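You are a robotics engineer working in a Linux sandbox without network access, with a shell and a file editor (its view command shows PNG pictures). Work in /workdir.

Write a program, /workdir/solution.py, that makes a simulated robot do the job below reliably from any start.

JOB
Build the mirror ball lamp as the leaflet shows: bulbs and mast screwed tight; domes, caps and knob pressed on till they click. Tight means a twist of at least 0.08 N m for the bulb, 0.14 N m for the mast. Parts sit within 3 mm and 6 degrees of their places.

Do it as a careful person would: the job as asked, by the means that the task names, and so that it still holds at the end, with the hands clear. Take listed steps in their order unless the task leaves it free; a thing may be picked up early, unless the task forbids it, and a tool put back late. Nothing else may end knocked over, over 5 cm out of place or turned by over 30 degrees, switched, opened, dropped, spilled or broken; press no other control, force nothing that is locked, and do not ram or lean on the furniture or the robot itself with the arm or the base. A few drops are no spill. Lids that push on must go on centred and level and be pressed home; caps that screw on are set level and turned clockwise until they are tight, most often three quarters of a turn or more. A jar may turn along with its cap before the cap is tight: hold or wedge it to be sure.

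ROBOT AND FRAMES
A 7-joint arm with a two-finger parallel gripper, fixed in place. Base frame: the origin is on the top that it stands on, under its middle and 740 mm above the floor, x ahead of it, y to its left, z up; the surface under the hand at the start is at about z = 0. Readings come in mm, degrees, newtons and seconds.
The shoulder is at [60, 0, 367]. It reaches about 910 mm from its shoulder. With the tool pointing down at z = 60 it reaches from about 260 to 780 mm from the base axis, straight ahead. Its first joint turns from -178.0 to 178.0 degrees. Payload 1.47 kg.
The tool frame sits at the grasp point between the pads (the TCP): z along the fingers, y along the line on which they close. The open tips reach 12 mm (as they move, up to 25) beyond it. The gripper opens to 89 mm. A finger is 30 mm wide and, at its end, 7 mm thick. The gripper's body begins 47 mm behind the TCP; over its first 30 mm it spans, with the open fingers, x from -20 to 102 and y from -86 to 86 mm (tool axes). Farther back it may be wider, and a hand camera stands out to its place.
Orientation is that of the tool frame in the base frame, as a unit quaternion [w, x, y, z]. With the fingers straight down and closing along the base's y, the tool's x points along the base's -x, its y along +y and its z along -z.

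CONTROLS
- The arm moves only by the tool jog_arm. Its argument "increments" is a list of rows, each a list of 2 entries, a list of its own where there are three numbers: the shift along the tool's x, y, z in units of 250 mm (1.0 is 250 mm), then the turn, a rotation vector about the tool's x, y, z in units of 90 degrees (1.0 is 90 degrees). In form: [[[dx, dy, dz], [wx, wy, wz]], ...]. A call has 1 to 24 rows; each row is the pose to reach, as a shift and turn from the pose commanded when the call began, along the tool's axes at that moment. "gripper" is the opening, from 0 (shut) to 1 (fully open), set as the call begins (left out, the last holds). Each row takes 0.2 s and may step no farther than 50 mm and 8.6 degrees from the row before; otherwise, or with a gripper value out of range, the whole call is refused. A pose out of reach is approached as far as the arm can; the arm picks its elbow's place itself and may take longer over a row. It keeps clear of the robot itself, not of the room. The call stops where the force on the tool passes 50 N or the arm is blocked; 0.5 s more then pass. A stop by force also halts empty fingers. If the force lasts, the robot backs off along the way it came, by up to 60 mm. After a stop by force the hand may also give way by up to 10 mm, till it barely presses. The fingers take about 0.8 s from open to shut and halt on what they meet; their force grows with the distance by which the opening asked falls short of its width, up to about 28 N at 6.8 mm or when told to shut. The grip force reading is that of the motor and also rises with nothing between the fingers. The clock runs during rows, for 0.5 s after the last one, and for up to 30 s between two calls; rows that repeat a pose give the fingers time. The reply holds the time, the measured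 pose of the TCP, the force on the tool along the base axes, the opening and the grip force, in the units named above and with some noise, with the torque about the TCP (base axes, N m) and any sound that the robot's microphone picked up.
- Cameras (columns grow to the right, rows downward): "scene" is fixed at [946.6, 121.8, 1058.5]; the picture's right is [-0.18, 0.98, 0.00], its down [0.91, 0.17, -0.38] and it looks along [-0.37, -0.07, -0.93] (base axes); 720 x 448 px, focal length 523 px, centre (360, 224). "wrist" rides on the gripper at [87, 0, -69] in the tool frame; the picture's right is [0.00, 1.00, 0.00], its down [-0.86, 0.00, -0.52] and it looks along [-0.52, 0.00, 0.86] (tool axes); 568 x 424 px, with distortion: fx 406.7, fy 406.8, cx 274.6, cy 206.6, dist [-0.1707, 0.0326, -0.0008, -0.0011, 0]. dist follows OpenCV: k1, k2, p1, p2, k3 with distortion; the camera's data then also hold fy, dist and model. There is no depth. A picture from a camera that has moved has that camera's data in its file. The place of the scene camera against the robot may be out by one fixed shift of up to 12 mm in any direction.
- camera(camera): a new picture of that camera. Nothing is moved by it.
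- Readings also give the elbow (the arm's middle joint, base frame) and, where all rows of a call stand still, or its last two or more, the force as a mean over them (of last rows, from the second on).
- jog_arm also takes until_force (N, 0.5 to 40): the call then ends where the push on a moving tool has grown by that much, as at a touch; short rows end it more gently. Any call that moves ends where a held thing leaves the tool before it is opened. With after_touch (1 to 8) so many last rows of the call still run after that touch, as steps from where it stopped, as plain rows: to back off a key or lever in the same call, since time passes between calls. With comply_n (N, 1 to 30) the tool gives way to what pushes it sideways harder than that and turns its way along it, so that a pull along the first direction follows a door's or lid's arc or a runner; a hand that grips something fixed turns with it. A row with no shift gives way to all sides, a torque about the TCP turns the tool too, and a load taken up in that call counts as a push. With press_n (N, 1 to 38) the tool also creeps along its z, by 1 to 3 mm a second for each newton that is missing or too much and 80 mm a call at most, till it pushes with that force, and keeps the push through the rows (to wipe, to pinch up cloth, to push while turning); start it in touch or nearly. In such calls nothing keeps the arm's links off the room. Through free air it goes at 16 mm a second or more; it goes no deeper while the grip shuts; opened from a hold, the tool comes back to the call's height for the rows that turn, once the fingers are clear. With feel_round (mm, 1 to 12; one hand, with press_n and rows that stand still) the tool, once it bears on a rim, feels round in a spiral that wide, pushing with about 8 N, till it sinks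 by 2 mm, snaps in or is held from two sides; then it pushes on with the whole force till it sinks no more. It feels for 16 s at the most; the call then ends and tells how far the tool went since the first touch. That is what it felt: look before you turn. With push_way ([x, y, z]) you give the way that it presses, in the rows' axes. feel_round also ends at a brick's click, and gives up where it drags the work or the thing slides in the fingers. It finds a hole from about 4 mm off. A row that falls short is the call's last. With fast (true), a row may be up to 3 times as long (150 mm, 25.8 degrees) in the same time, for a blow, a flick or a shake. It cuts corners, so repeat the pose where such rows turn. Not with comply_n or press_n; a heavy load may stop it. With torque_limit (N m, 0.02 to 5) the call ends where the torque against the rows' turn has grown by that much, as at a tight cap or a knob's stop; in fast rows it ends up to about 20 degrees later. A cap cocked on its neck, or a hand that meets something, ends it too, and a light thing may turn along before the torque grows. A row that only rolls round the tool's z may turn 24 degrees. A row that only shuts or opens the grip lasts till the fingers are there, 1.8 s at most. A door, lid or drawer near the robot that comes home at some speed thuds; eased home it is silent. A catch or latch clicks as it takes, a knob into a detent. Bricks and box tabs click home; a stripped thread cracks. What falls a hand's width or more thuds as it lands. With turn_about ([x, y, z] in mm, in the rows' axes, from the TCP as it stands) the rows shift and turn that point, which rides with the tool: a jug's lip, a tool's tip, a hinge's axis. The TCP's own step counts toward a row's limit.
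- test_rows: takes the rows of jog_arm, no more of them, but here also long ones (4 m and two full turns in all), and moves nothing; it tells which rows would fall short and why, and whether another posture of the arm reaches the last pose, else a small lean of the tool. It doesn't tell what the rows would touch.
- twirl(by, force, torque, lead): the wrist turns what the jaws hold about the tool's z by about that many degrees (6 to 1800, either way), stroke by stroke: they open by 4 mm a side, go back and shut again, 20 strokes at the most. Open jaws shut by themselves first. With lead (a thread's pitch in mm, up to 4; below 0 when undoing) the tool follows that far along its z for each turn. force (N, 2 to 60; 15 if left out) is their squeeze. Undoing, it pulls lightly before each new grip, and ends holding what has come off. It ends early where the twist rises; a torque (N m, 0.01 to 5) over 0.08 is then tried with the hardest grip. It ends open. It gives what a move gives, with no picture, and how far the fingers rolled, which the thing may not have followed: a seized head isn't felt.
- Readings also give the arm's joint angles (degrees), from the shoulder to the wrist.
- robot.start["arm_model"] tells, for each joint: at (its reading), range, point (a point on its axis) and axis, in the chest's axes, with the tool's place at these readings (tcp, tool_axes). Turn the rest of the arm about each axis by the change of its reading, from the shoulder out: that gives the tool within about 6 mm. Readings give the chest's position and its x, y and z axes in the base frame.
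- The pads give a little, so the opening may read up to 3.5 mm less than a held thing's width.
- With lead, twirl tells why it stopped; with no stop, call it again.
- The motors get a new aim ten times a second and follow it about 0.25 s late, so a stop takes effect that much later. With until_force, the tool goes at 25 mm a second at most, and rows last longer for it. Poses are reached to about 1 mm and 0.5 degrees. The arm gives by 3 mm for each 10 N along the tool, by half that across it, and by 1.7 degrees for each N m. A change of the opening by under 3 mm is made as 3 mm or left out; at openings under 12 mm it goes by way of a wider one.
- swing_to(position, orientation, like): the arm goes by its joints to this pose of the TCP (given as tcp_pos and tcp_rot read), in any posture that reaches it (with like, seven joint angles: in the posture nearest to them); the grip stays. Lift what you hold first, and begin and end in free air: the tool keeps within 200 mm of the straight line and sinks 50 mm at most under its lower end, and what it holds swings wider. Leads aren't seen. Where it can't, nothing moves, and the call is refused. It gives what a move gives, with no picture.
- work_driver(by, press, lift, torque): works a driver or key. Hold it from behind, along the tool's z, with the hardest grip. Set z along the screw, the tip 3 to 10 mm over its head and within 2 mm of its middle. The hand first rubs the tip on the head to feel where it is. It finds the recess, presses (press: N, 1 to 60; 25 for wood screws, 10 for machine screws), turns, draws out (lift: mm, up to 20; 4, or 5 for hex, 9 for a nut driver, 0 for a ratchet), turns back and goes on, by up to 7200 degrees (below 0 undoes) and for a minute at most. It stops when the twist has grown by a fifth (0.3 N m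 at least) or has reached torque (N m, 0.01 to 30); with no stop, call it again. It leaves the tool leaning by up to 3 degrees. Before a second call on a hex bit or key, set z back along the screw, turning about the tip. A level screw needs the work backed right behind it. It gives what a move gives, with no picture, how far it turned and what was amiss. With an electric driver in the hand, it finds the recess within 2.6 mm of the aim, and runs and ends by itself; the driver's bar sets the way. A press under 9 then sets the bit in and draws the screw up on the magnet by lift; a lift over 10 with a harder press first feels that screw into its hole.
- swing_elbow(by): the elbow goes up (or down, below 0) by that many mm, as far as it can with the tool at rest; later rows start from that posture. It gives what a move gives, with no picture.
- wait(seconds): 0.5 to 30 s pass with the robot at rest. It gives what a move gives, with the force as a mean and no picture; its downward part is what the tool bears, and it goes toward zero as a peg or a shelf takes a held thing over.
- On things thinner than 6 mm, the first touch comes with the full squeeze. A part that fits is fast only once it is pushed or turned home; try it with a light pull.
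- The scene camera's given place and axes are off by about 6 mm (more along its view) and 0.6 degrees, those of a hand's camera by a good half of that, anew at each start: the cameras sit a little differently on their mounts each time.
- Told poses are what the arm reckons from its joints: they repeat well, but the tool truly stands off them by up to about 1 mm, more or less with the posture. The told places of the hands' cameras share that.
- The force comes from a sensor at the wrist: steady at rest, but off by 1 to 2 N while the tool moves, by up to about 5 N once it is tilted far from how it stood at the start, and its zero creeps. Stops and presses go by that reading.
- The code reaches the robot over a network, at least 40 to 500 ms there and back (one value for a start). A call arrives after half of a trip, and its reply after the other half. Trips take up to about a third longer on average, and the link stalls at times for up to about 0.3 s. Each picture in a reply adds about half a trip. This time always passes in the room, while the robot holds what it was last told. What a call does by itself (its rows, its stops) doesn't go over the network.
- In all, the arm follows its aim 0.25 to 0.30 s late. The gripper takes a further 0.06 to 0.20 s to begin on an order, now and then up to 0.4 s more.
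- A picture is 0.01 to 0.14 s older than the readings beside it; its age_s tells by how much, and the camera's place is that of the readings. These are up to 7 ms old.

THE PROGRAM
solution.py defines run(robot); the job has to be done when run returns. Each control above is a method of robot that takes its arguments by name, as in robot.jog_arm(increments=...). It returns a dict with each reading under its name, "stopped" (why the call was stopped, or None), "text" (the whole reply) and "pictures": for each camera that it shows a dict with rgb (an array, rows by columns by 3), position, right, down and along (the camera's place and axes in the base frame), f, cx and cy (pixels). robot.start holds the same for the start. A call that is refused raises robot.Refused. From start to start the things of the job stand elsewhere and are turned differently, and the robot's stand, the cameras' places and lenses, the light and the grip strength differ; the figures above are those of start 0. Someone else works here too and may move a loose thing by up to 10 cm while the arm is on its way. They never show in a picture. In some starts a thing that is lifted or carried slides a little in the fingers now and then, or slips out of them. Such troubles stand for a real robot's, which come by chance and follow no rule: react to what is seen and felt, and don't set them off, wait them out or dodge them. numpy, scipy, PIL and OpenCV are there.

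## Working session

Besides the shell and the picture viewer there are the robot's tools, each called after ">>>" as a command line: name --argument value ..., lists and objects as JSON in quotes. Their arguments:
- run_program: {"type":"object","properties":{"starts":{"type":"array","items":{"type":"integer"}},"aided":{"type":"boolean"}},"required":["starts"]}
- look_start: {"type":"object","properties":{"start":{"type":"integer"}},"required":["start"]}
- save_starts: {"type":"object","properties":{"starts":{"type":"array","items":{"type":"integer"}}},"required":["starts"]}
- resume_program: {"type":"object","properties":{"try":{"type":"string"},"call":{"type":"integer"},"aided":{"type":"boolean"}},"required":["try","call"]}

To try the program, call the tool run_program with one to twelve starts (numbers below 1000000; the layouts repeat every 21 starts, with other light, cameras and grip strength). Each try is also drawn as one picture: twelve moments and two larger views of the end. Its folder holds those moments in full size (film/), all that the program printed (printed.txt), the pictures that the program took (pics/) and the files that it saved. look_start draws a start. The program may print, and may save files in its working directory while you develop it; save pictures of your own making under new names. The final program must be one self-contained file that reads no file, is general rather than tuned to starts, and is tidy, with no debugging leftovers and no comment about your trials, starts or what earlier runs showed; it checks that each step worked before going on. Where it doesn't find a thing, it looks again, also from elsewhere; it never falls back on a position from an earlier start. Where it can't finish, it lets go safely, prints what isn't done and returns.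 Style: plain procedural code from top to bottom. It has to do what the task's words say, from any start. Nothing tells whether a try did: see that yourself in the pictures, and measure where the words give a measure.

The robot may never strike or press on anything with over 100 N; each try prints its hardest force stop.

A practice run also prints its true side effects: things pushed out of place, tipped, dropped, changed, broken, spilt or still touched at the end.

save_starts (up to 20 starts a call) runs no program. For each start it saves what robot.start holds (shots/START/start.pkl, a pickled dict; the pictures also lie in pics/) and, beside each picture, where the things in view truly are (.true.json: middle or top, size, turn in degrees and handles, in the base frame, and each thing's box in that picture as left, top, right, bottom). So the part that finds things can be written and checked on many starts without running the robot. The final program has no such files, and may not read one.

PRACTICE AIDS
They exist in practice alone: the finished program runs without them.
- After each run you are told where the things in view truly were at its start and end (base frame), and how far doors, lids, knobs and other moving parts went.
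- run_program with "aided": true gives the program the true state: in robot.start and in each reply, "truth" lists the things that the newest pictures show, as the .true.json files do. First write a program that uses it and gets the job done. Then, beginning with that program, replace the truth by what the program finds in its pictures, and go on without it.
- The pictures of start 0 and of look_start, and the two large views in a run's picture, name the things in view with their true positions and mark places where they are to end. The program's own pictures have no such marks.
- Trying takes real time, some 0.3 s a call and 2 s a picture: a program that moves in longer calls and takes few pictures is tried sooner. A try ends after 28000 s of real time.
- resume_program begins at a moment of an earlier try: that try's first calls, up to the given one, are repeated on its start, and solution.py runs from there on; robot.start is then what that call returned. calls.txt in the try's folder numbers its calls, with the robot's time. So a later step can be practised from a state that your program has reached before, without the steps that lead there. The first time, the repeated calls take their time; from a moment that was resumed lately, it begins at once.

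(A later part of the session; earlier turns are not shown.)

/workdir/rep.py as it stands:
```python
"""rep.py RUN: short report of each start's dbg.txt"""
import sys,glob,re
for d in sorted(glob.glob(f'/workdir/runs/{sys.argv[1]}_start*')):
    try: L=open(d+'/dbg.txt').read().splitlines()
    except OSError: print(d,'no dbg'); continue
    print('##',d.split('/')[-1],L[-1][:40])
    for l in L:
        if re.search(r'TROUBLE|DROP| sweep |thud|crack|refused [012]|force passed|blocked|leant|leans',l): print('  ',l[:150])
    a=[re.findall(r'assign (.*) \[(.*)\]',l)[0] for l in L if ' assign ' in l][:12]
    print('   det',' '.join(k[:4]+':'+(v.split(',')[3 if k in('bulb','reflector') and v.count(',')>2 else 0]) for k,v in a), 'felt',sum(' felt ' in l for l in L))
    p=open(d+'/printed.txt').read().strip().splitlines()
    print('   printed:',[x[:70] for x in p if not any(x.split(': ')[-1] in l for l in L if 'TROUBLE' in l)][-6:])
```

>>> run_program --starts '[132,133,134,135,136,137,138,139,140,141]'

```text
start 132: the program ran to its end; ended at 1541 s after 758 calls; force stops 0; side effects: none; picture: runs/040_start132/film.png
truly, at the start (base frame, mm): lamp base middle [460.0, 177.0, 33.0], turned 45.0 degrees; reflector middle [417.0, -98.0, 8.0], turned 104.0 degrees; reflector middle [474.0, -140.0, 8.0], turned -12.0 degrees; reflector middle [380.0, -193.0, 8.0], turned 22.0 degrees; reflector middle [223.0, -169.0, 8.0], turned -21.0 degrees; fuse middle [651.0, 143.0, 21.0], turned 47.0 degrees; collar middle [639.0, 21.0, 7.0], turned -34.0 degrees; mirror ball middle [533.0, 360.0, 45.0], turned -5.0 degrees; bulb middle [412.0, 25.0, 13.0], turned 59.0 degrees; red dome middle [245.0, 91.0, 25.0], turned 19.0 degrees; bulb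 middle [315.0, 221.0, 13.0], turned 42.0 degrees; yellow dome middle [787.0, 234.0, 25.0], turned 93.0 degrees; bulb middle [362.0, -54.0, 13.0], turned 157.0 degrees; bulb middle [338.0, -125.0, 13.0], turned 39.0 degrees; blue dome middle [323.0, 34.0, 25.0], turned 2.0 degrees; fuse cap middle [820.0, 348.0, 14.0], turned 129.0 degrees
truly, at the end (base frame, mm): lamp base middle [460.0, 176.0, 33.0], turned 45.0 degrees; mirror ball middle [460.0, 176.0, 150.0], turned -52.0 degrees; red dome middle [449.0, 88.0, 78.0], turned -29.0 degrees; yellow dome middle [548.0, 187.0, 78.0], turned -61.0 degrees; green dome middle [470.0, 265.0, 78.0], turned 161.0 degrees; blue dome middle [371.0, 166.0, 78.0], turned 74.0 degrees; fuse cap middle [412.0, 224.0, 62.0], turned -125.0 degrees; speed knob middle [508.0, 128.0, 53.0], turned -3.0 degrees; mast middle [460.0, 176.0, 128.0], turned -170.0 degrees; tip cap middle [460.0, 176.0, 205.0], turned 7.0 degrees; leaflet middle [312.0, 417.0, 133.0], turned 42.0 degrees; bulb rack middle [573.0, 58.0, 9.0], turned 47.0 degrees
mast: the mast is not where it was
The lamp is built.

start 133: the program ran to its end; ended at 1559 s after 737 calls; force stops 0; side effects: none; picture: runs/040_start133/film.png
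truly, at the start (base frame, mm): lamp base middle [522.0, 72.0, 33.0], turned -35.0 degrees; reflector middle [490.0, -206.0, 8.0], turned 46.0 degrees; reflector middle [542.0, -244.0, 8.0], turned -87.0 degrees; reflector middle [419.0, -159.0, 8.0], turned 136.0 degrees; reflector middle [478.0, -284.0, 8.0], turned 170.0 degrees; fuse middle [735.0, -7.0, 21.0], turned 45.0 degrees; collar middle [698.0, 306.0, 7.0], turned -151.0 degrees; mirror ball middle [660.0, 203.0, 45.0], turned 44.0 degrees; bulb middle [399.0, -68.0, 13.0], turned 5.0 degrees; red dome middle [339.0, 6.0, 25.0], turned -120.0 degrees; bulb middle [624.0, -211.0, 13.0], turned -60.0 degrees; yellow dome middle [555.0, 360.0, 25.0], turned -105.0 degrees; bulb middle [630.0, -41.0, 13.0], turned -135.0 degrees; green dome middle [352.0, -295.0, 25.0], turned 100.0 degrees; bulb middle [739.0, 61.0, 13.0], turned -65.0 degrees; blue dome middle [270.0, -75.0, 25.0], turned -143.0 degrees
truly, at the end (base frame, mm): lamp base middle [521.0, 72.0, 33.0], turned -35.0 degrees; mirror ball middle [521.0, 72.0, 150.0], turned -6.0 degrees; red dome middle [433.0, 67.0, 78.0], turned -81.0 degrees; yellow dome middle [547.0, -13.0, 78.0], turned -80.0 degrees; green dome middle [610.0, 77.0, 78.0], turned -65.0 degrees; blue dome middle [496.0, 157.0, 78.0], turned 85.0 degrees; fuse cap middle [560.0, 128.0, 62.0], turned -77.0 degrees; speed knob middle [482.0, 16.0, 53.0], turned 144.0 degrees; mast middle [521.0, 72.0, 128.0], turned -22.0 degrees; tip cap middle [521.0, 72.0, 205.0], turned 67.0 degrees; leaflet middle [296.0, 217.0, 133.0], turned 42.0 degrees
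bulb: the fingers did not close on the bulb
The lamp is built.

start 134: the program ran to its end; ended at 1747 s after 891 calls; force stops 0; side effects: none; picture: runs/040_start134/film.png
truly, at the start (base frame, mm): lamp base middle [495.0, 141.0, 33.0], turned 45.0 degrees; reflector middle [447.0, -124.0, 8.0], turned -137.0 degrees; reflector middle [324.0, -95.0, 8.0], turned -48.0 degrees; reflector middle [376.0, -161.0, 8.0], turned -179.0 degrees; reflector middle [299.0, 100.0, 8.0], turned -71.0 degrees; collar middle [716.0, 368.0, 7.0], turned 24.0 degrees; mirror ball middle [813.0, 333.0, 45.0], turned 69.0 degrees; bulb middle [714.0, 36.0, 13.0], turned -89.0 degrees; red dome middle [350.0, 231.0, 25.0], turned 43.0 degrees; yellow dome middle [627.0, 459.0, 25.0], turned -180.0 degrees; bulb middle [621.0, -41.0, 13.0], turned 156.0 degrees; green dome middle [245.0, -50.0, 38.0], turned 29.0 degrees; bulb middle [671.0, 304.0, 13.0], turned 32.0 degrees; blue dome middle [390.0, -46.0, 25.0], turned -63.0 degrees; fuse cap middle [737.0, 186.0, 14.0], turned 96.0 degrees; speed knob middle [746.0, 267.0, 10.0], turned -76.0 degrees
truly, at the end (base frame, mm): lamp base middle [494.0, 141.0, 33.0], turned 44.0 degrees; collar middle [494.0, 141.0, 99.0], turned 2.0 degrees; mirror ball middle [895.0, 409.0, 35.0], turned -151.0 degrees; red dome middle [483.0, 53.0, 78.0], turned -60.0 degrees; yellow dome middle [583.0, 150.0, 78.0], turned -80.0 degrees; green dome middle [506.0, 229.0, 78.0], turned 119.0 degrees; blue dome middle [406.0, 131.0, 78.0], turned 70.0 degrees; fuse cap middle [447.0, 189.0, 62.0], turned 140.0 degrees; speed knob middle [542.0, 92.0, 53.0], turned -151.0 degrees; mast middle [494.0, 141.0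, 128.0], turned -40.0 degrees; tip cap middle [789.0, 145.0, 9.0], turned -27.0 degrees; bulb rack middle [619.0, 36.0, 9.0], turned 42.0 degrees
bulb: there is no way to set the bulb down
ball: the ball slipped out of the fingers
ball: there is no way to take the ball
ball: there is no way to take the ball
ball: there is no way to take the ball
ball: there is no way to take the ball
ball: there is no way to take the ball
ball: there is no way to take the ball
ball: there is no way to take the ball
ball: there is no way to take the ball
ball: there is no way to take the ball
ball: there is no way to take the ball
ball: there is no way to take the ball
ball: there is no way to take the ball
ball: there is no way to take the ball
ball: there is no way to take the ball
ball: there is no way to take the ball
ball: there is no way to take the ball
ball: there is no way to take the ball
ball: there is no way to take the ball
ball: there is no way to take the ball
Not done: ball, top cap

start 135: the program ran to its end; ended at 1536 s after 671 calls; force stops 0; side effects: none; picture: runs/040_start135/film.png
truly, at the start (base frame, mm): lamp base middle [460.0, 106.0, 33.0], turned 45.0 degrees; reflector middle [442.0, -227.0, 8.0], turned -85.0 degrees; reflector middle [384.0, -278.0, 8.0], turned -62.0 degrees; reflector middle [190.0, -194.0, 8.0], turned 35.0 degrees; reflector middle [245.0, 76.0, 8.0], turned -174.0 degrees; collar middle [806.0, 205.0, 7.0], turned 67.0 degrees; mirror ball middle [646.0, 443.0, 45.0], turned 43.0 degrees; bulb middle [335.0, -241.0, 13.0], turned 134.0 degrees; red dome middle [286.0, -4.0, 25.0], turned -58.0 degrees; bulb middle [701.0, 18.0, 13.0], turned 111.0 degrees; yellow dome middle [494.0, 302.0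, 25.0], turned 178.0 degrees; bulb middle [755.0, 152.0, 13.0], turned 152.0 degrees; green dome middle [258.0, -130.0, 25.0], turned 47.0 degrees; bulb middle [496.0, -174.0, 13.0], turned -21.0 degrees; blue dome middle [407.0, -141.0, 25.0], turned 136.0 degrees; fuse cap middle [598.0, 207.0, 14.0], turned 171.0 degrees
truly, at the end (base frame, mm): lamp base middle [460.0, 106.0, 33.0], turned 45.0 degrees; mirror ball middle [459.0, 106.0, 150.0], turned 39.0 degrees; red dome middle [449.0, 18.0, 78.0], turned -15.0 degrees; yellow dome middle [548.0, 116.0, 78.0], turned -59.0 degrees; green dome middle [470.0, 194.0, 78.0], turned 89.0 degrees; blue dome middle [371.0, 96.0, 78.0], turned 61.0 degrees; fuse cap middle [412.0, 154.0, 62.0], turned 127.0 degrees; speed knob middle [508.0, 58.0, 52.0], turned -152.0 degrees; mast middle [460.0, 106.0, 128.0], turned -43.0 degrees; tip cap middle [460.0, 106.0, 205.0], turned -146.0 degrees; bulb rack middle [599.0, 32.0, 9.0], turned 49.0 degrees
fuse cap: the fingers did not close on the fuse cap
The lamp is built.

start 136: the program ran to its end; ended at 1712 s after 817 calls; force stops 0; side effects: none; picture: runs/040_start136/film.png
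truly, at the start (base frame, mm): lamp base middle [318.0, -389.0, 33.0], turned -45.0 degrees; reflector middle [40.0, -400.0, 8.0], turned 82.0 degrees; reflector middle [110.0, -211.0, 8.0], turned 3.0 degrees; reflector middle [62.0, -281.0, 8.0], turned 120.0 degrees; reflector middle [-2.0, -327.0, 8.0], turned -101.0 degrees; fuse middle [276.0, -594.0, 21.0], turned -45.0 degrees; collar middle [186.0, -598.0, 7.0], turned 44.0 degrees; mirror ball middle [519.0, -438.0, 45.0], turned 151.0 degrees; bulb middle [286.0, -548.0, 13.0], turned 44.0 degrees; red dome middle [283.0, -196.0, 25.0], turned 113.0 degrees; bulb middle [73.0, -470.0, 13.0], turned -150.0 degrees; yellow dome middle [489.0, -556.0, 25.0], turned -141.0 degrees; bulb middle [146.0, -342.0, 13.0], turned -148.0 degrees; green dome middle [-83.0, -262.0, 25.0], turned 93.0 degrees; bulb middle [383.0, -579.0, 13.0], turned 79.0 degrees; blue dome middle [181.0, -126.0, 25.0], turned 93.0 degrees
truly, at the end (base frame, mm): lamp base middle [317.0, -388.0, 33.0], turned -45.0 degrees; mirror ball middle [316.0, -389.0, 150.0], turned 108.0 degrees; red dome middle [228.0, -379.0, 78.0], turned -151.0 degrees; yellow dome middle [328.0, -477.0, 78.0], turned -151.0 degrees; green dome middle [405.0, -398.0, 78.0], turned 79.0 degrees; blue dome middle [305.0, -300.0, 78.0], turned -24.0 degrees; fuse cap middle [364.0, -340.0, 62.0], turned 151.0 degrees; speed knob middle [269.0, -437.0, 53.0], turned 134.0 degrees; mast middle [317.0, -388.0, 128.0], turned -134.0 degrees; tip cap middle [317.0, -388.0, 205.0], turned -54.0 degrees; leaflet middle [525.0, -192.0, 133.0], turned -48.0 degrees; bulb rack middle [193.0, -511.0, 9.0], turned -45.0 degrees
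bulb: the bulb is not seen in its place
green dome: the green dome is not where it was
The lamp is built.

start 137: the program ran to its end; ended at 1553 s after 792 calls; force stops 0; side effects: none; picture: runs/040_start137/film.png
truly, at the start (base frame, mm): lamp base middle [530.0, -35.0, 33.0], turned 135.0 degrees; reflector middle [839.0, -123.0, 8.0], turned 83.0 degrees; reflector middle [781.0, -59.0, 8.0], turned 139.0 degrees; reflector middle [806.0, -315.0, 8.0], turned -179.0 degrees; reflector middle [868.0, -58.0, 8.0], turned 44.0 degrees; fuse middle [573.0, 170.0, 21.0], turned 135.0 degrees; collar middle [542.0, 218.0, 7.0], turned 38.0 degrees; mirror ball middle [435.0, 240.0, 45.0], turned -115.0 degrees; bulb middle [474.0, -173.0, 13.0], turned 8.0 degrees; red dome middle [587.0, -215.0, 25.0], turned -146.0 degrees; bulb middle [693.0, -97.0, 13.0], turned -8.0 degrees; yellow dome middle [258.0, 30.0, 25.0], turned 145.0 degrees; bulb middle [480.0, 142.0, 13.0], turned -44.0 degrees; green dome middle [635.0, -316.0, 38.0], turned 136.0 degrees; bulb middle [648.0, 204.0, 13.0], turned 3.0 degrees; blue dome middle [731.0, -171.0, 25.0], turned 130.0 degrees
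truly, at the end (base frame, mm): lamp base middle [530.0, -36.0, 33.0], turned 135.0 degrees; collar middle [530.0, -35.0, 99.0], turned 32.0 degrees; mirror ball middle [530.0, -35.0, 150.0], turned -175.0 degrees; red dome middle [618.0, -46.0, 78.0], turned 74.0 degrees; yellow dome middle [519.0, 53.0, 78.0], turned 76.0 degrees; green dome middle [442.0, -25.0, 78.0], turned 121.0 degrees; blue dome middle [541.0, -124.0, 78.0], turned -67.0 degrees; fuse cap middle [482.0, -84.0, 62.0], turned 118.0 degrees; speed knob middle [578.0, 12.0, 53.0], turned -16.0 degrees; mast middle [530.0, -36.0, 128.0], turned 49.0 degrees; tip cap middle [530.0, -36.0, 205.0], turned 49.0 degrees; leaflet middle [350.0, -303.0, 133.0], turned 128.0 degrees; bulb rack middle [656.0, 87.0, 9.0], turned 135.0 degrees
mast: the mast did not become tight
blue dome: the fingers met something on their way to the part
The lamp is built.

start 138: the program ran to its end; ended at 1577 s after 750 calls; force stops 0; side effects: none; picture: runs/040_start138/film.png
truly, at the start (base frame, mm): lamp base middle [413.0, 162.0, 33.0], turned 46.0 degrees; reflector middle [200.0, -174.0, 8.0], turned -77.0 degrees; reflector middle [400.0, -41.0, 8.0], turned -48.0 degrees; reflector middle [283.0, -120.0, 8.0], turned 159.0 degrees; reflector middle [355.0, -94.0, 8.0], turned -139.0 degrees; fuse middle [629.0, 99.0, 21.0], turned 45.0 degrees; collar middle [623.0, 250.0, 7.0], turned 162.0 degrees; mirror ball middle [513.0, 337.0, 45.0], turned 69.0 degrees; bulb middle [673.0, 198.0, 13.0], turned 28.0 degrees; red dome middle [288.0, -230.0, 25.0], turned -136.0 degrees; bulb middle [459.0, 0.0, 13.0], turned -26.0 degrees; yellow dome middle [524.0, 486.0, 25.0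], turned -174.0 degrees; bulb middle [419.0, -145.0, 13.0], turned -127.0 degrees; green dome middle [207.0, 51.0, 25.0], turned -126.0 degrees; bulb middle [745.0, 102.0, 11.0], turned -58.0 degrees; blue dome middle [329.0, -5.0, 25.0], turned 132.0 degrees
truly, at the end (base frame, mm): lamp base middle [413.0, 160.0, 33.0], turned 44.0 degrees; mirror ball middle [413.0, 159.0, 150.0], turned 98.0 degrees; red dome middle [402.0, 71.0, 78.0], turned -16.0 degrees; yellow dome middle [502.0, 169.0, 78.0], turned -79.0 degrees; green dome middle [425.0, 248.0, 78.0], turned -49.0 degrees; blue dome middle [325.0, 150.0, 78.0], turned 73.0 degrees; fuse cap middle [366.0, 208.0, 62.0], turned -75.0 degrees; speed knob middle [461.0, 111.0, 53.0], turned 112.0 degrees; mast middle [413.0, 160.0, 128.0], turned -57.0 degrees; tip cap middle [413.0, 160.0, 205.0], turned -120.0 degrees; leaflet middle [242.0, 313.0, 133.0], turned 52.0 degrees; bulb rack middle [547.0, 16.0, 9.0], turned 45.0 degrees
The lamp is built.

start 139: the program ran to its end; ended at 1639 s after 771 calls; force stops 0; side effects: none; picture: runs/040_start139/film.png
truly, at the start (base frame, mm): lamp base middle [424.0, 141.0, 33.0], turned 45.0 degrees; reflector middle [286.0, -245.0, 8.0], turned -50.0 degrees; reflector middle [326.0, 12.0, 8.0], turned -83.0 degrees; reflector middle [577.0, -41.0, 8.0], turned -51.0 degrees; reflector middle [391.0, -93.0, 8.0], turned -157.0 degrees; fuse middle [629.0, 99.0, 21.0], turned 45.0 degrees; collar middle [744.0, 289.0, 7.0], turned 100.0 degrees; mirror ball middle [730.0, 176.0, 45.0], turned -56.0 degrees; bulb middle [479.0, 26.0, 13.0], turned 158.0 degrees; red dome middle [246.0, 66.0, 25.0], turned -157.0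 degrees; bulb middle [571.0, 114.0, 13.0], turned 111.0 degrees; yellow dome middle [613.0, 298.0, 25.0], turned 160.0 degrees; bulb middle [529.0, 69.0, 13.0], turned 112.0 degrees; green dome middle [435.0, -169.0, 25.0], turned -154.0 degrees; bulb middle [566.0, 228.0, 13.0], turned 15.0 degrees; blue dome middle [197.0, -227.0, 25.0], turned 25.0 degrees
truly, at the end (base frame, mm): lamp base middle [424.0, 142.0, 33.0], turned 45.0 degrees; mirror ball middle [424.0, 142.0, 150.0], turned 20.0 degrees; red dome middle [413.0, 54.0, 78.0], turned -41.0 degrees; yellow dome middle [512.0, 152.0, 78.0], turned -46.0 degrees; green dome middle [435.0, 230.0, 78.0], turned 89.0 degrees; blue dome middle [336.0, 132.0, 78.0], turned 105.0 degrees; fuse cap middle [376.0, 190.0, 62.0], turned 62.0 degrees; speed knob middle [472.0, 94.0, 53.0], turned -72.0 degrees; mast middle [424.0, 142.0, 128.0], turned -51.0 degrees; tip cap middle [424.0, 142.0, 205.0], turned 179.0 degrees; leaflet middle [252.0, 334.0, 133.0], turned 60.0 degrees; bulb rack middle [548.0, 14.0, 9.0], turned 44.0 degrees
bulb: the fingers did not close on the bulb
bulb: the bulb is not where it was
red dome: a move was stopped: stopped in row 10: the force on the tool changed by as much as was asked; the commanded pose now lies on the row's line, as far along as the tool got
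The lamp is built.

start 140: the program ran to its end; ended at 1480 s after 676 calls; force stops 0; side effects: none; picture: runs/040_start140/film.png
truly, at the start (base frame, mm): lamp base middle [468.0, 204.0, 33.0], turned 135.0 degrees; reflector middle [410.0, 33.0, 8.0], turned -149.0 degrees; reflector middle [350.0, -21.0, 8.0], turned 26.0 degrees; reflector middle [387.0, -182.0, 8.0], turned -93.0 degrees; reflector middle [324.0, -110.0, 8.0], turned -49.0 degrees; fuse middle [671.0, 138.0, 21.0], turned 46.0 degrees; collar middle [809.0, 291.0, 7.0], turned -27.0 degrees; mirror ball middle [798.0, 413.0, 45.0], turned -55.0 degrees; bulb middle [208.0, -131.0, 13.0], turned 46.0 degrees; red dome middle [423.0, -70.0, 25.0], turned -152.0 degrees; bulb middle [247.0, -216.0, 13.0], turned -118.0 degrees; yellow dome middle [688.0, 234.0, 25.0], turned -57.0 degrees; bulb middle [480.0, -141.0, 13.0], turned -36.0 degrees; green dome middle [234.0, -43.0, 38.0], turned 11.0 degrees; bulb middle [723.0, 99.0, 13.0], turned 152.0 degrees; blue dome middle [305.0, 132.0, 25.0], turned -143.0 degrees
truly, at the end (base frame, mm): lamp base middle [468.0, 204.0, 33.0], turned 135.0 degrees; collar middle [468.0, 204.0, 99.0], turned 68.0 degrees; mirror ball middle [467.0, 203.0, 150.0], turned 67.0 degrees; red dome middle [556.0, 193.0, 78.0], turned -61.0 degrees; yellow dome middle [457.0, 292.0, 78.0], turned 74.0 degrees; green dome middle [379.0, 214.0, 78.0], turned 131.0 degrees; blue dome middle [478.0, 115.0, 78.0], turned -46.0 degrees; fuse cap middle [420.0, 155.0, 62.0], turned -88.0 degrees; speed knob middle [516.0, 252.0, 53.0], turned -41.0 degrees; mast middle [468.0, 204.0, 128.0], turned -45.0 degrees; tip cap middle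 [468.0, 204.0, 205.0], turned -86.0 degrees; leaflet middle [211.0, 398.0, 133.0], turned 37.0 degrees
The lamp is built.

start 141: the program ran to its end; ended at 879 s after 381 calls; force stops 0; side effects: none; picture: runs/040_start141/film.png
truly, at the start (base frame, mm): lamp base middle [424.0, 141.0, 33.0], turned 45.0 degrees; reflector middle [303.0, 33.0, 8.0], turned -105.0 degrees; reflector middle [341.0, -209.0, 8.0], turned -171.0 degrees; reflector middle [378.0, -45.0, 8.0], turned -35.0 degrees; reflector middle [386.0, -153.0, 8.0], turned -58.0 degrees; fuse middle [669.0, 189.0, 21.0], turned 47.0 degrees; collar middle [514.0, 465.0, 7.0], turned 45.0 degrees; mirror ball middle [638.0, 524.0, 45.0], turned -137.0 degrees; bulb middle [272.0, 149.0, 13.0], turned -31.0 degrees; red dome middle [192.0, 48.0, 38.0], turned 58.0 degrees; bulb middle [332.0, 252.0, 13.0], turned 93.0 degrees; yellow dome middle [528.0, 313.0, 25.0], turned -149.0 degrees; bulb middle [610.0, 1.0, 13.0], turned 16.0 degrees; green dome middle [239.0, -44.0, 25.0], turned -12.0 degrees; bulb middle [744.0, 148.0, 13.0], turned -45.0 degrees; blue dome middle [215.0, -236.0, 25.0], turned 179.0 degrees
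truly, at the end (base frame, mm): lamp base middle [425.0, 141.0, 33.0], turned 45.0 degrees; reflector middle [336.0, 130.0, 56.0], turned -105.0 degrees; reflector middle [414.0, 53.0, 56.0], turned -96.0 degrees; reflector middle [436.0, 229.0, 56.0], turned -20.0 degrees; reflector middle [513.0, 151.0, 56.0], turned -43.0 degrees; collar middle [514.0, 465.0, 7.0], turned 45.0 degrees; mirror ball middle [638.0, 524.0, 45.0], turned -137.0 degrees; bulb middle [272.0, 149.0, 13.0], turned -31.0 degrees; red dome middle [192.0, 48.0, 38.0], turned 58.0 degrees; bulb middle [513.0, 152.0, 77.0], turned 147.0 degrees; yellow dome middle [528.0, 313.0, 25.0], turned -149.0 degrees; bulb middle [336.0, 131.0, 77.0], turned 105.0 degrees; green dome middle [239.0, -44.0, 25.0], turned -12.0 degrees; bulb middle [435.0, 230.0, 77.0], turned -97.0 degrees; blue dome middle [215.0, -236.0, 25.0], turned 179.0 degrees; fuse cap middle [377.0, 189.0, 62.0], turned 102.0 degrees
bulb: the bulb lies otherwise than it seemed
bulb: there is no free way for the arm
bulb: there is no free way for the arm
bulb: there is no free way for the arm
bulb: there is no free way for the arm
bulb: there is no free way for the arm
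bulb: there is no free way for the arm
bulb: there is no free way for the arm
bulb: there is no free way for the arm
bulb: there is no free way for the arm
bulb: there is no free way for the arm
bulb: there is no free way for the arm
bulb: there is no free way for the arm
bulb: there is no free way for the arm
bulb: there is no free way for the arm
bulb: there is no free way for the arm
bulb: there is no free way for the arm
bulb: there is no free way for the arm
bulb: there is no free way for the arm
bulb: there is no free way for the arm
bulb: there is no free way for the arm
there is no free way for the arm
Not done: bulb, mast, blue dome, green dome, yellow dome, red dome, collar, ball, top cap
```

```bash
cd /workdir; python3 rep.py 040 | awk '!s[$0]++' | cut -c1-200 | grep -v "no free way\|no way to take the ball" | head -80
```

```text
## 040_start132 756|1538 checkpoint end
   391|899 TROUBLE the mast is not where it was
   det blue:0.46 gree:0.34 yell:0.47 red :0.67 ball:0.64 fuse:0.81 coll:0.78 top :0.94 mast:0.64 bulb:0.8 refl:0.68 knob:0.77 felt 4
   printed: ['The lamp is built.']
## 040_start133 735|1556 checkpoint end
   336|768 TROUBLE the fingers did not close on the bulb
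   det blue:0.6 gree:0.62 yell:0.52 red :0.71 ball:0.63 fuse:0.86 coll:0.91 top :0.92 mast:0.67 bulb:0.72 refl:0.68 knob:0.74 felt 1
## 040_start134 889|1743 checkpoint end
   292|531 TROUBLE there is no way to set the bulb down
   718|1461 TROUBLE the ball slipped out of the fingers
   det blue:0.54 gree:0.42 yell:0.6 red :0.7 ball:0.59 fuse:0.83 coll:0.78 top :0.88 mast:0.7 bulb:0.75 refl:0.77 knob:0.72 felt 4
   printed: ['Not done: ball, top cap']
## 040_start135 669|1533 checkpoint end
   109|222 TROUBLE the fingers did not close on the fuse cap
   det blue:0.45 gree:0.51 yell:0.52 red :0.69 ball:0.68 fuse:0.85 coll:0.92 top :0.93 mast:0.67 bulb:0.83 refl:0.84 knob:0.79 felt 2
## 040_start136 815|1710 checkpoint end
   266|463 TROUBLE the bulb is not seen in its place
   593|1360 TROUBLE the green dome is not where it was
   det blue:0.6 gree:0.55 yell:0.52 red :0.64 ball:0.65 fuse:0.81 coll:0.86 top :0.92 mast:0.81 bulb:0.82 refl:0.8 knob:0.85 felt 2
## 040_start137 790|1551 checkpoint end
   468|1037 TROUBLE the mast did not become tight
   507|1160 TROUBLE the fingers met something on their way to the part
   det blue:0.46 gree:0.58 yell:0.68 red :0.7 ball:0.73 fuse:0.86 coll:0.91 top :0.9 mast:0.66 bulb:0.78 refl:0.75 knob:0.87 felt 0
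## 040_start138 748|1574 checkpoint end
   det blue:0.5 gree:0.68 yell:0.57 red :0.54 ball:0.65 fuse:0.83 coll:0.72 top :0.89 mast:0.72 bulb:0.76 refl:0.71 knob:0.79 felt 7
## 040_start139 769|1637 checkpoint end
   356|839 TROUBLE the fingers did not close on the bulb
   390|912 TROUBLE the bulb is not where it was
   631|1411 TROUBLE a move was stopped: stopped in row 10: the force on the tool changed by as much as was asked; the commanded pose now lies on the row'
   det blue:0.58 gree:0.65 yell:0.72 red :0.58 ball:0.68 fuse:0.89 coll:0.89 top :0.94 mast:0.68 bulb:0.8 refl:0.71 knob:0.9 felt 3
   printed: ['red dome: a move was stopped: stopped in row 10: the force on the tool', 'The lamp is built.']
## 040_start140 674|1477 checkpoint end
   det blue:0.57 gree:0.36 yell:0.5 red :0.69 ball:0.72 fuse:0.71 coll:0.63 top :0.87 mast:0.69 bulb:0.81 refl:0.74 knob:0.75 felt 1
## 040_start141 377|872    . z 31.5 F [0.8,-0.2,-0.3] T 
   325|690 TROUBLE the bulb lies otherwise than it seemed
   det blue:0.48 gree:0.47 yell:0.72 red :0.65 ball:0.66 fuse:0.8 coll:0.89 top :0.96 mast:0.68 bulb:0.76 refl:0.79 knob:0.87 felt 2
   printed: ['Not done: bulb, mast, blue dome, green dome, yellow dome, red dome, co']
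```

```bash
cd /workdir; cat src/c_arm.py src/c_room.py src/f_motion.py
```

```text
# ---------------------------------------------------------------- the arm's kinematics and shape

# Capsules round the links: link, two ends and radius, in the chest's axes with all joints at zero.
LINK_CAPSULES = [(3, (60, 0, 60), (60, 0, 240), 62), (4, (112, -75, 293), (50, -40, 400), 55),
                 (4, (35, 0, 400), (35, 0, 470), 50), (5, (35, 0, 470), (35, -70, 560), 38),
                 (5, (35, -70, 560), (35, -72, 635), 38), (6, (35, -50, 635), (35, 18, 635), 44),
                 (6, (-41, 0, 625), (-41, 0, 715), 42), (6, (35, 12, 635), (-41, 8, 630), 44)]


def learn_arm(model, chest):
    """Joint axes and the tool's pose with all joints at zero, from the robot's own description."""
    points, axes = np.array(model["point"], float), unit(model["axis"])
    tool = pose(model["tcp"], Rotation.from_matrix(np.array(model["tool_axes"]).T).as_matrix())
    for i in range(6, -1, -1):
        back = turn(axes[i], -model["at"][i])
        undo = pose(points[i] - back @ points[i], back)
        points[i + 1:], axes[i + 1:], tool = apply(undo, points[i + 1:]), axes[i + 1:] @ back.T, undo @ tool
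    balls = [(link, *(np.add(a, t * np.subtract(b, a)) + chest), radius) for link, a, b, radius in LINK_CAPSULES
             for t in np.linspace(0, 1, int(np.linalg.norm(np.subtract(b, a)) / 45) + 2)]
    state.update(joint_points=points + chest, joint_axes=axes, tool_at_zero=shifted(tool, chest),
                 joint_range=np.array(model["range"], float), link_balls=np.array(balls))


def link_frames(joints):
    """For rows of joint angles: how each of the seven links has moved from where it is at zero."""
    q = np.radians(joints)
    frames = np.zeros((len(q), 7, 4, 4))
    so_far = np.eye(4)
    for i in range(7):
        cross = np.cross(np.eye(3), state["joint_axes"][i])
        axes = np.eye(3) + np.sin(q[:, i, None, None]) * cross + (1 - np.cos(q[:, i, None, None])) * (cross @ cross)
        step = np.tile(np.eye(4), (len(q), 1, 1))
        step[:, :3, :3], step[:, :3, 3] = axes, state["joint_points"][i] - axes @ state["joint_points"][i]
        frames[:, i] = so_far = so_far @ step
    return frames


def tool_poses(joints):
    return link_frames(joints)[:, 6] @ state["tool_at_zero"]


def solve_joints(targets, seeds, rounds=30, settle=0.25):
    """Damped least squares from the seeds. Spare freedom keeps the elbow up and the joints off their limits."""
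    q = np.array(seeds, float)
    low, high = state["joint_range"].T + np.array([[5], [-5]])
    for i in range(rounds + 1):
        frames = link_frames(q)
        tools = frames[:, 6] @ state["tool_at_zero"]
        error = np.hstack([(targets[:, :3, 3] - tools[:, :3, 3]) / 300,
                           Rotation.from_matrix(targets[:, :3, :3] @ tools[:, :3, :3].transpose(0, 2, 1)).as_rotvec()])
        if i == rounds:
            break
        axes = np.einsum("njab,jb->nja", frames[:, :, :3, :3], state["joint_axes"])
        points = np.einsum("njab,jb->nja", frames[:, :, :3, :3], state["joint_points"]) + frames[:, :, :3, 3]
        jacobian = np.concatenate([np.cross(axes, tools[:, None, :3, 3] - points) / 300, axes], axis=2)
        wish = np.radians(np.clip(q, low + 20, high - 20) - q - q * [0, 0, 0.5, 0, 0.25, 0, 0])
        wish *= settle * (i < rounds - 6)
        rest = error - np.einsum("nja,nj->na", jacobian, wish)
        square = jacobian.transpose(0, 2, 1) @ jacobian + (0.01 if i < rounds - 8 else 0.0005) * np.eye(6)
        step = np.degrees(wish + (jacobian @ np.linalg.solve(square, rest[..., None]))[..., 0])
        q += step * np.minimum(1, 25 / (np.abs(step).max(axis=1, keepdims=True) + 1e-9))
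        q[:, :6] = np.clip(q[:, :6], low[:6], high[:6])
    if settle:
        q[:, 6] = (q[:, 6] + 180) % 360 - 180
    reached = (np.abs(error).max(axis=1) < 0.002) & (q[:, 6] >= low[6]) & (q[:, 6] <= high[6])
    return q, reached


def postures(targets):
    """For each tool pose the joint angles with the elbow up, and whether they reach it."""
    wrists = targets[:, :3, 3] - 247 * targets[:, :3, 2] - state["joint_points"][0]
    bearing, reach = np.arctan2(wrists[:, 1], wrists[:, 0]), np.hypot(wrists[:, 0], wrists[:, 1])
    seeds = np.zeros((len(targets), 7))
    seeds[:, 0], seeds[:, 1] = np.degrees(bearing), np.interp(reach, [150, 650], [-5, 60])
    seeds[:, 3] = np.interp(reach, [150, 650], [160, 60])
    outward = targets[:, 0, 2] * np.cos(bearing) + targets[:, 1, 2] * np.sin(bearing)
    seeds[:, 5] = np.degrees(np.arctan2(outward, targets[:, 2, 2])) % 360 - seeds[:, 1] - seeds[:, 3]
    local = tool_poses(seeds)[:, :3, :3].transpose(0, 2, 1) @ targets[:, :3, :3]
    seeds[:, 6] = np.degrees(np.arctan2(local[:, 1, 0] - local[:, 0, 1], local[:, 0, 0] + local[:, 1, 1]))
    return solve_joints(targets, seeds)


def posture_cost(joints):
    """Small for postures far from the joints' limits, from a stretched or twisted arm, and from those that failed."""
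    low, high = state["joint_range"].T
    near_limit = np.clip(30 - np.minimum(joints - low, high - joints), 0, None) / 25
    failed = sum(4 * np.exp(-(np.abs(joints - other).max(axis=1) / 20) ** 2) for other in state["shunned"])
    return ((near_limit ** 2).sum(axis=1) + (np.clip(np.abs(joints[:, 3] - 100) - 50, 0, None) / 15) ** 2
            + (joints[:, 2] / 70) ** 2 + (joints[:, 4] / 110) ** 2 + failed)


def tip_depth(width):
    """How far the finger tips reach beyond the TCP at this opening."""
    return np.sqrt(55 ** 2 - (width / 2 - 9) ** 2) - 29.9


def hand_balls(width):
    """Balls (x, y, z, radius) that fill the gripper at this opening, in the tool frame."""
    tip, half = tip_depth(width), width / 2
    finger = [(x, half + 3.7, tip - 3.7, 3.9) for x in (-11.5, -6, 0, 6, 11.5)]
    finger += [(x, half + 4.2, tip - 11, 4.6) for x in (-11, -4, 4, 11)]
    finger += [(x, half + 6.5, tip - depth, 7) for x in (-9, 0, 9) for depth in (21, 32)]
    finger += [(x, half + 9, tip - 47, 11) for x in (-5, 5)]
    finger += [(0, half + 22, tip - 60, 11), (0, half + 31, tip - 78, 12), (0, half / 2 + 38, -82, 12)]
    body = [(0, y, -68, 23) for y in (9, 30)] + [(x, y, -95, 25) for x in (-5, 5) for y in (10, 28)]
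    body += [(0, 13, -127, 37), (0, 44, -166, 13)] + [(-44, 7, z, 14) for z in (-92, -112)]
    one_side = np.array(finger + body, float)
    camera = [(92, 0, -79, 20), (68, 0, -100, 11), (50, 0, -113, 11)]
    return np.vstack([one_side, one_side * [1, -1, 1, 1], camera])


def place_balls(frames, balls):
    """Balls given in a frame, for many poses of that frame."""
    centres = np.einsum("nab,kb->nka", frames[:, :3, :3], balls[:, :3]) + frames[:, None, :3, 3]
    return np.concatenate([centres, np.broadcast_to(balls[:, 3:], (len(frames), len(balls), 1))], axis=2)


def arm_balls(joints):
    frames, balls = link_frames(joints), state["link_balls"]
    return np.concatenate([place_balls(frames[:, link - 1], balls[balls[:, 0] == link, 1:]) for link in (3, 4, 5, 6)], 1)


# ---------------------------------------------------------------- the room: how far things are from the robot

FAR = 80.0  # Distances beyond this are not told apart.
LAMP_POSTS = [(spot, radius, top) for spot in SOCKETS.values() for radius, top in ((11, SOCKET_TOP), (22, 48))]
LAMP_POSTS += [(HOLDER, 8, 55), (SHAFT, 3, 55), (STUD, 3, 60), (STUD, 16, 48)]


def outside(beyond):
    """The distance to a solid, from how far a point lies beyond each of its faces."""
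    return np.linalg.norm(np.maximum(beyond, 0), axis=-1) + np.minimum(beyond.max(axis=-1), 0)


def to_box(points, middle, half):
    return outside(np.abs(points - middle) - half)


def to_post(points, spot, radius, top):
    return outside(np.column_stack([np.linalg.norm(points[:, :2] - spot, axis=1) - radius, points[:, 2] - top]))


def distance_to(kind, points):
    """From points in a thing's own frame to its surface; below 0 inside."""
    if kind == "lamp":
        return np.min([to_box(points, (0, 0, 0), (*PLATE_HALF, PLATE_TOP))] + [to_post(points, *post) for post in LAMP_POSTS], 0)
    if kind == "rack":
        return to_box(points, (RACK_MIDDLE, 0, 0), (*RACK_HALF, RACK_TOP))
    if kind == "leaflet":
        face = points @ unit([0, -LEAFLET_TOP, LEAFLET_BACK])
        return np.maximum(to_box(points, (0, 100, 0), (LEAFLET_HALF_WIDTH, 100, LEAFLET_TOP)), face) - 3
    corners = np.array([(0, 0)] + PARTS[kind]["outline"] + [(0, length_of(kind))], float)
    spots, sides = np.column_stack([np.hypot(points[:, 0], points[:, 1]), points[:, 2]]), np.diff(corners, axis=0)
    offsets = spots[:, None] - corners[:-1]
    along = np.clip((offsets * sides).sum(axis=2) / (sides ** 2).sum(axis=1), 0, 1)
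    distance = np.linalg.norm(offsets - along[..., None] * sides, axis=2).min(axis=1)
    return np.where(spots[:, 0] < radius_of(kind, spots[:, 1]), -distance, distance)


def bounds_of(kind):
    """A ball round the thing, in its own frame."""
    if kind in PARTS:
        return np.array([0, 0, length_of(kind) / 2]), np.hypot(length_of(kind) / 2, radius_of(kind))
    return {"lamp": ([0, 0, 20], 150), "rack": ([RACK_MIDDLE, 0, 0], 146), "leaflet": ([0, 100, 130], 270)}[kind]


def part_balls(kind):
    """Balls along a part's axis that fill it, in its own frame."""
    heights = np.linspace(0.5, length_of(kind) - 0.5, int(length_of(kind) / 9) + 2)
    radii = radius_of(kind, heights)
    if kind == "ball":
        return np.array([(0, 0, 38, 39), (0, 0, 82, 12)], float)
    inset = np.minimum(0.6 * radii, length_of(kind) / 2)
    return np.column_stack([0 * heights, 0 * heights, np.clip(heights, inset, length_of(kind) - inset), radii])


def obstacles(skip=()):
    return [thing for thing in state["things"] if thing["pose"] is not None and thing is not state["held"]
            and not any(thing is other for other in skip)]


def clearance(balls, things, table=True):
    """For each row of balls the least gap to these things and the table."""
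    centres, radii = balls[..., :3].reshape(-1, 3), balls[..., 3].ravel()
    gaps = np.minimum(centres[:, 2] - radii, FAR) if table else np.full(len(radii), FAR)
    for thing in things:
        middle, size = bounds_of(thing["kind"])
        near = np.linalg.norm(centres - apply(thing["pose"], middle), axis=1) - size - radii < gaps
        local = apply(inverse(thing["pose"]), centres[near])
        gaps[near] = np.minimum(gaps[near], distance_to(thing["kind"], local) - radii[near])
    return gaps.reshape(balls.shape[:-1]).min(axis=-1)


def stand_clearance(balls):
    """The same for the robot's own stand and column."""
    centres = balls[..., :3].reshape(-1, 3)
    distance = np.min([to_box(centres, (*STAND_MIDDLE, 80), (*STAND_HALF, 21)), to_post(centres, (0, 0), 102, 70),
                       to_post(centres, (0, 0), 85, 450), to_post(centres, STAND_POLE, 30, 2000)], axis=0)
    return (distance.reshape(balls.shape[:-1]) - balls[..., 3]).min(axis=-1)


def loaded_hand():
    """Balls that fill the hand and what it holds, in the tool frame."""
    balls = hand_balls(state["width"])
    if state["held"]:
        balls = np.vstack([balls, place_balls(state["in_hand"][None], part_balls(state["held"]["kind"]))[0]])
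    return balls


def arm_clearance(joints, things):
    """How free the arm is of these things and the table. It keeps farther off its own column and the pole."""
    balls = arm_balls(joints)
    pole = np.linalg.norm(balls[..., :2] - STAND_POLE, axis=2) - balls[..., 3]
    forearm = balls[:, state["link_balls"][:, 0] > 4]
    return np.min([clearance(balls, things), pole.min(axis=1) - 62, stand_clearance(forearm) - 32], axis=0)


def posture_clearance(joints):
    """How free the whole robot stands at these joint angles. Until the leaflet is found, it may be anywhere."""
    hand = place_balls(tool_poses(joints), loaded_hand())
    pole = np.linalg.norm(hand[..., :2] - STAND_POLE, axis=2) - hand[..., 3]
    gaps = np.min([clearance(hand, obstacles()), stand_clearance(hand), pole.min(axis=1) - 65,
                   arm_clearance(joints, obstacles())], axis=0)
    if state["leaflet"]["pose"] is None:
        balls = np.concatenate([hand, arm_balls(joints)], axis=1)
        gaps = np.minimum(gaps, (balls[..., 2] - balls[..., 3]).min(axis=1) - LEAFLET_TOP)
    return gaps


# ---------------------------------------------------------------- moving

FULL_OPENING = 89.0
JOINT_WEIGHTS = np.array([1, 1, 0.7, 0.8, 0.5, 0.5, 0.25])  # How much each joint's turn moves the hand.


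def lose(thing):
    """Notes that the thing is no longer where it was, and where to look for it first."""
    thing.update(near=middle_of(thing["kind"], thing["pose"]), pose=None, seat=None, racked=False)


def note(reply):
    """Keeps the readings of a reply. They also tell when a held part is gone."""
    w, x, y, z = reply["tcp_rot"]
    state.update(tool=pose(reply["tcp_pos"], Rotation.from_quat([x, y, z, w]).as_matrix()),
                 joints=np.array(reply["joint angles"], float), width=min(reply["width"], FULL_OPENING),
                 force=np.array(reply["ft_force"], float), torque=np.array(reply["ft_torque"], float))
    dbg_reply(reply)  # DBG
    thing = state["held"]
    if thing:
        thing["pose"] = state["tool"] @ state["in_hand"]
        if state["width"] < 1.2 or "left the tool" in str(reply["stopped"]):
            state["held"] = None
            lose(thing)
            raise Trouble(f"the {thing['kind']} slipped out of the fingers")
    return reply


def rows_to(target, step):
    """Rows for jog_arm that lead straight to this pose."""
    move = inverse(state["tool"]) @ target
    shift, twist = move[:3, 3], turn_vector(move[:3, :3])
    count = int(max(np.linalg.norm(shift) / step, np.linalg.norm(twist) / 8)) + 1
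    return [[(share * shift / 250).tolist(), (share * twist / 90).tolist()] for share in np.arange(1, count + 1) / count]


def jog(robot, target, step=30.0, hold=0, **options):
    """A straight move of the tool. hold: so many more rows stand still at the end."""
    state["swung"] = False
    for _ in range(8):
        rows = rows_to(target, step)
        reply = note(robot.jog_arm(increments=(rows + rows[-1:] * hold)[:24], **options))
        if len(rows) <= 24 or reply["stopped"]:
            break
    return reply


def move(robot, target, step=30.0, **options):
    """A straight move that is not meant to meet anything."""
    stopped = jog(robot, target, step, **options)["stopped"]
    if stopped:
        raise Trouble(f"a move was stopped: {stopped}")


def set_opening(robot, width):
    return note(robot.jog_arm(increments=[[[0, 0, 0], [0, 0, 0]]], gripper=float(np.clip(width / FULL_OPENING, 0, 1))))


def settle(robot, target, within=0.3):
    """Moves warily to the pose, and again as long as the tool reads off it sideways."""
    for _ in range(4):
        move(robot, target, step=5, until_force=8)
        if np.linalg.norm((state["tool"] - target)[:2, 3]) < within:
            break


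def rest(robot):
    """The force and the torque that the sensor reads while the tool stands still."""
    note(robot.wait(seconds=0.5))
    return state["force"], state["torque"]


def ease(robot, unloaded, push=0.0):
    """Gives way to the forces on the tool till it only pushes down by so much (below 0: pulls up)."""
    for _ in range(6):
        excess = state["force"] - unloaded - UP * push
        if np.abs(excess).max() < 1.8:
            break
        jog(robot, shifted(state["tool"], np.clip(excess * [0.13, 0.13, 0.3], -5, 5)), hold=1)


def swing(robot, joints, halvings=3):
    """Goes by the joints to this posture. A way that the robot refuses is halved.

    Only out of a posture that no swing has led to, a short piece is gone straight instead.
    """
    target = tool_poses(joints[None])[0]
    x, y, z, w = Rotation.from_matrix(target[:3, :3]).as_quat().tolist()
    try:
        reply = robot.swing_to(position=target[:3, 3].tolist(), orientation=[w, x, y, z], like=joints.tolist())
        if reply["stopped"]:  # A sudden stop leaves the arm swaying.
            dbg_reply(reply)  # DBG
            reply = dict(robot.wait(seconds=1.5), stopped=reply["stopped"])
        state["swung"] = True
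        note(reply)
    except robot.Refused as refusal:
        dbg('swing refused', halvings, state["joints"], joints, refusal)  # DBG
        if halvings:
            swing(robot, (state["joints"] + joints) / 2, halvings - 1)
            return swing(robot, joints, halvings - 1)
        if state["swung"]:
            raise Trouble(f"the arm can't swing there: {refusal}") from refusal
        reply = jog(robot, target)
    if reply["stopped"]:
        raise Trouble(f"the arm was stopped on its way: {reply['stopped']}")


def leg_is_free(start, end, gaps, caution):
    """Whether the arm passes clear of everything as it goes by the joints from one posture to another.

    The room that is asked for grows from what the two ends have, by caution mm for each degree of the way.
    """
    sweep = np.abs(end - start) @ JOINT_WEIGHTS
    shares = np.linspace(0, 1, int(sweep / 3) + 4)
    first, last = np.minimum(gaps, 8 + 17 * caution) - 3
    needed = np.minimum(45, np.minimum(first + caution * sweep * shares, last + caution * sweep * (1 - shares)))
    return (posture_clearance(start + shares[:, None] * (end - start)) >= needed).all()


def route(start, end, caution):
    """Postures that lead clear of everything to the end posture, over higher ones where need be; else None."""
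    ends = np.array([start, end])
    if leg_is_free(start, end, posture_clearance(ends), caution):
        return [end]
    tools = tool_poses(ends)
    lifted = [shifted(tools, UP * height - tools[:, :3, 2] * back)
              for height, back in ((50, 0), (120, 0), (220, 0), (340, 0), (0, 70), (70, 70))]
    nodes, reached = solve_joints(np.vstack(lifted), np.tile(ends, (len(lifted), 1)), settle=0)
    hubs = [(q[0], -5, 0, 110, 0, 75, q[6]) for q in ends] + [(q[0], -10, 0, 85, 0, 70, q[6]) for q in ends]
    raised = [q - (0, shoulder, 0, elbow, 0, 0, 0) for q in ends
              for shoulder, elbow in ((15, 0), (35, 0), (0, 25), (20, 25), (40, 45))]
    raised += [ends.mean(axis=0) - (0, shoulder, 0, 0, 0, 0, 0) for shoulder in (6, 12, 20)]
    nodes = np.vstack([nodes[reached], hubs, np.clip(raised, *state["joint_range"].T + [[5], [-5]])])
    nodes = np.vstack([ends, nodes[posture_clearance(nodes) > 20]])
    gaps, spots = posture_clearance(nodes), tool_poses(nodes)[:, :3, 3]
    costs = 40 + np.abs(nodes[:, None] - nodes) @ JOINT_WEIGHTS + np.linalg.norm(spots[:, None] - spots, axis=2) / 2
    checked = set()
    while True:
        distances, before = dijkstra(costs, indices=0, return_predecessors=True)
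        if not np.isfinite(distances[1]):
            return None
        way = [1]
        while way[0]:
            way.insert(0, before[way[0]])
        legs = [leg for leg in zip(way, way[1:]) if leg not in checked]
        if not legs:
            return list(nodes[way[1:]])
        for i, j in legs:
            checked.add((i, j))
            if not leg_is_free(nodes[i], nodes[j], gaps[[i, j]], caution):
                costs[i, j] = np.inf


def follow(robot, joints):
    """Goes by the joints to this posture, in pieces so short that the tool stays near a straight line."""
    start = state["joints"]
    tools = tool_poses(start + np.linspace(0, 1, 9)[:, None] * (joints - start))[:, :3, 3]
    bulge = np.linalg.norm(tools - np.linspace(tools[0], tools[-1], 9), axis=1).max()
    sink = min(tools[0, 2], tools[-1, 2]) - tools[:, 2].min()
    pieces = int(np.sqrt(max(bulge / 130, sink / 30))) + 1
    for share in np.arange(1, pieces + 1) / pieces:
        swing(robot, start + share * (joints - start))


def travel(robot, joints):
    """Takes the arm through free air to this posture."""
    way = route(state["joints"], joints, 1.0) or route(state["joints"], joints, 0.25)
    try:
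        if not way:
            raise Trouble("there is no free way for the arm")
        for goal in way:
            follow(robot, goal)
        if np.abs(state["tool"] - tool_poses(joints[None])[0])[:3, 3].max() > 15:
            raise Trouble("the arm did not get there")
    except Trouble:
        state["shunned"].append(joints)
        raise
```

```bash
cd /workdir; cat seg.py; python3 seg.py runs/040_start141 300 90 | cut -c1-220
```

```text
import sys,re
run,a,n=sys.argv[1],int(sys.argv[2]),int(sys.argv[3]); pat=sys.argv[4] if len(sys.argv)>4 else '.'
k=0
for l in open(f'runs/{run}/dbg.txt'):
    if int(l.split('|')[0])>=a and not re.search(r'checkpoint|swing refused| carry | lamp \[',l) and re.search(pat,l):
        print(re.sub(r'\|\d+','',l.rstrip(),count=1).replace('np.float64','')[:150]); k+=1
        if k>=n: breakTraceback (most recent call last):
  File "/workdir/seg.py", line 4, in <module>
    for l in open(f'runs/{run}/dbg.txt'):
             ~~~~^^^^^^^^^^^^^^^^^^^^^^^
FileNotFoundError: [Errno 2] No such file or directory: 'runs/runs/040_start141/dbg.txt'
```

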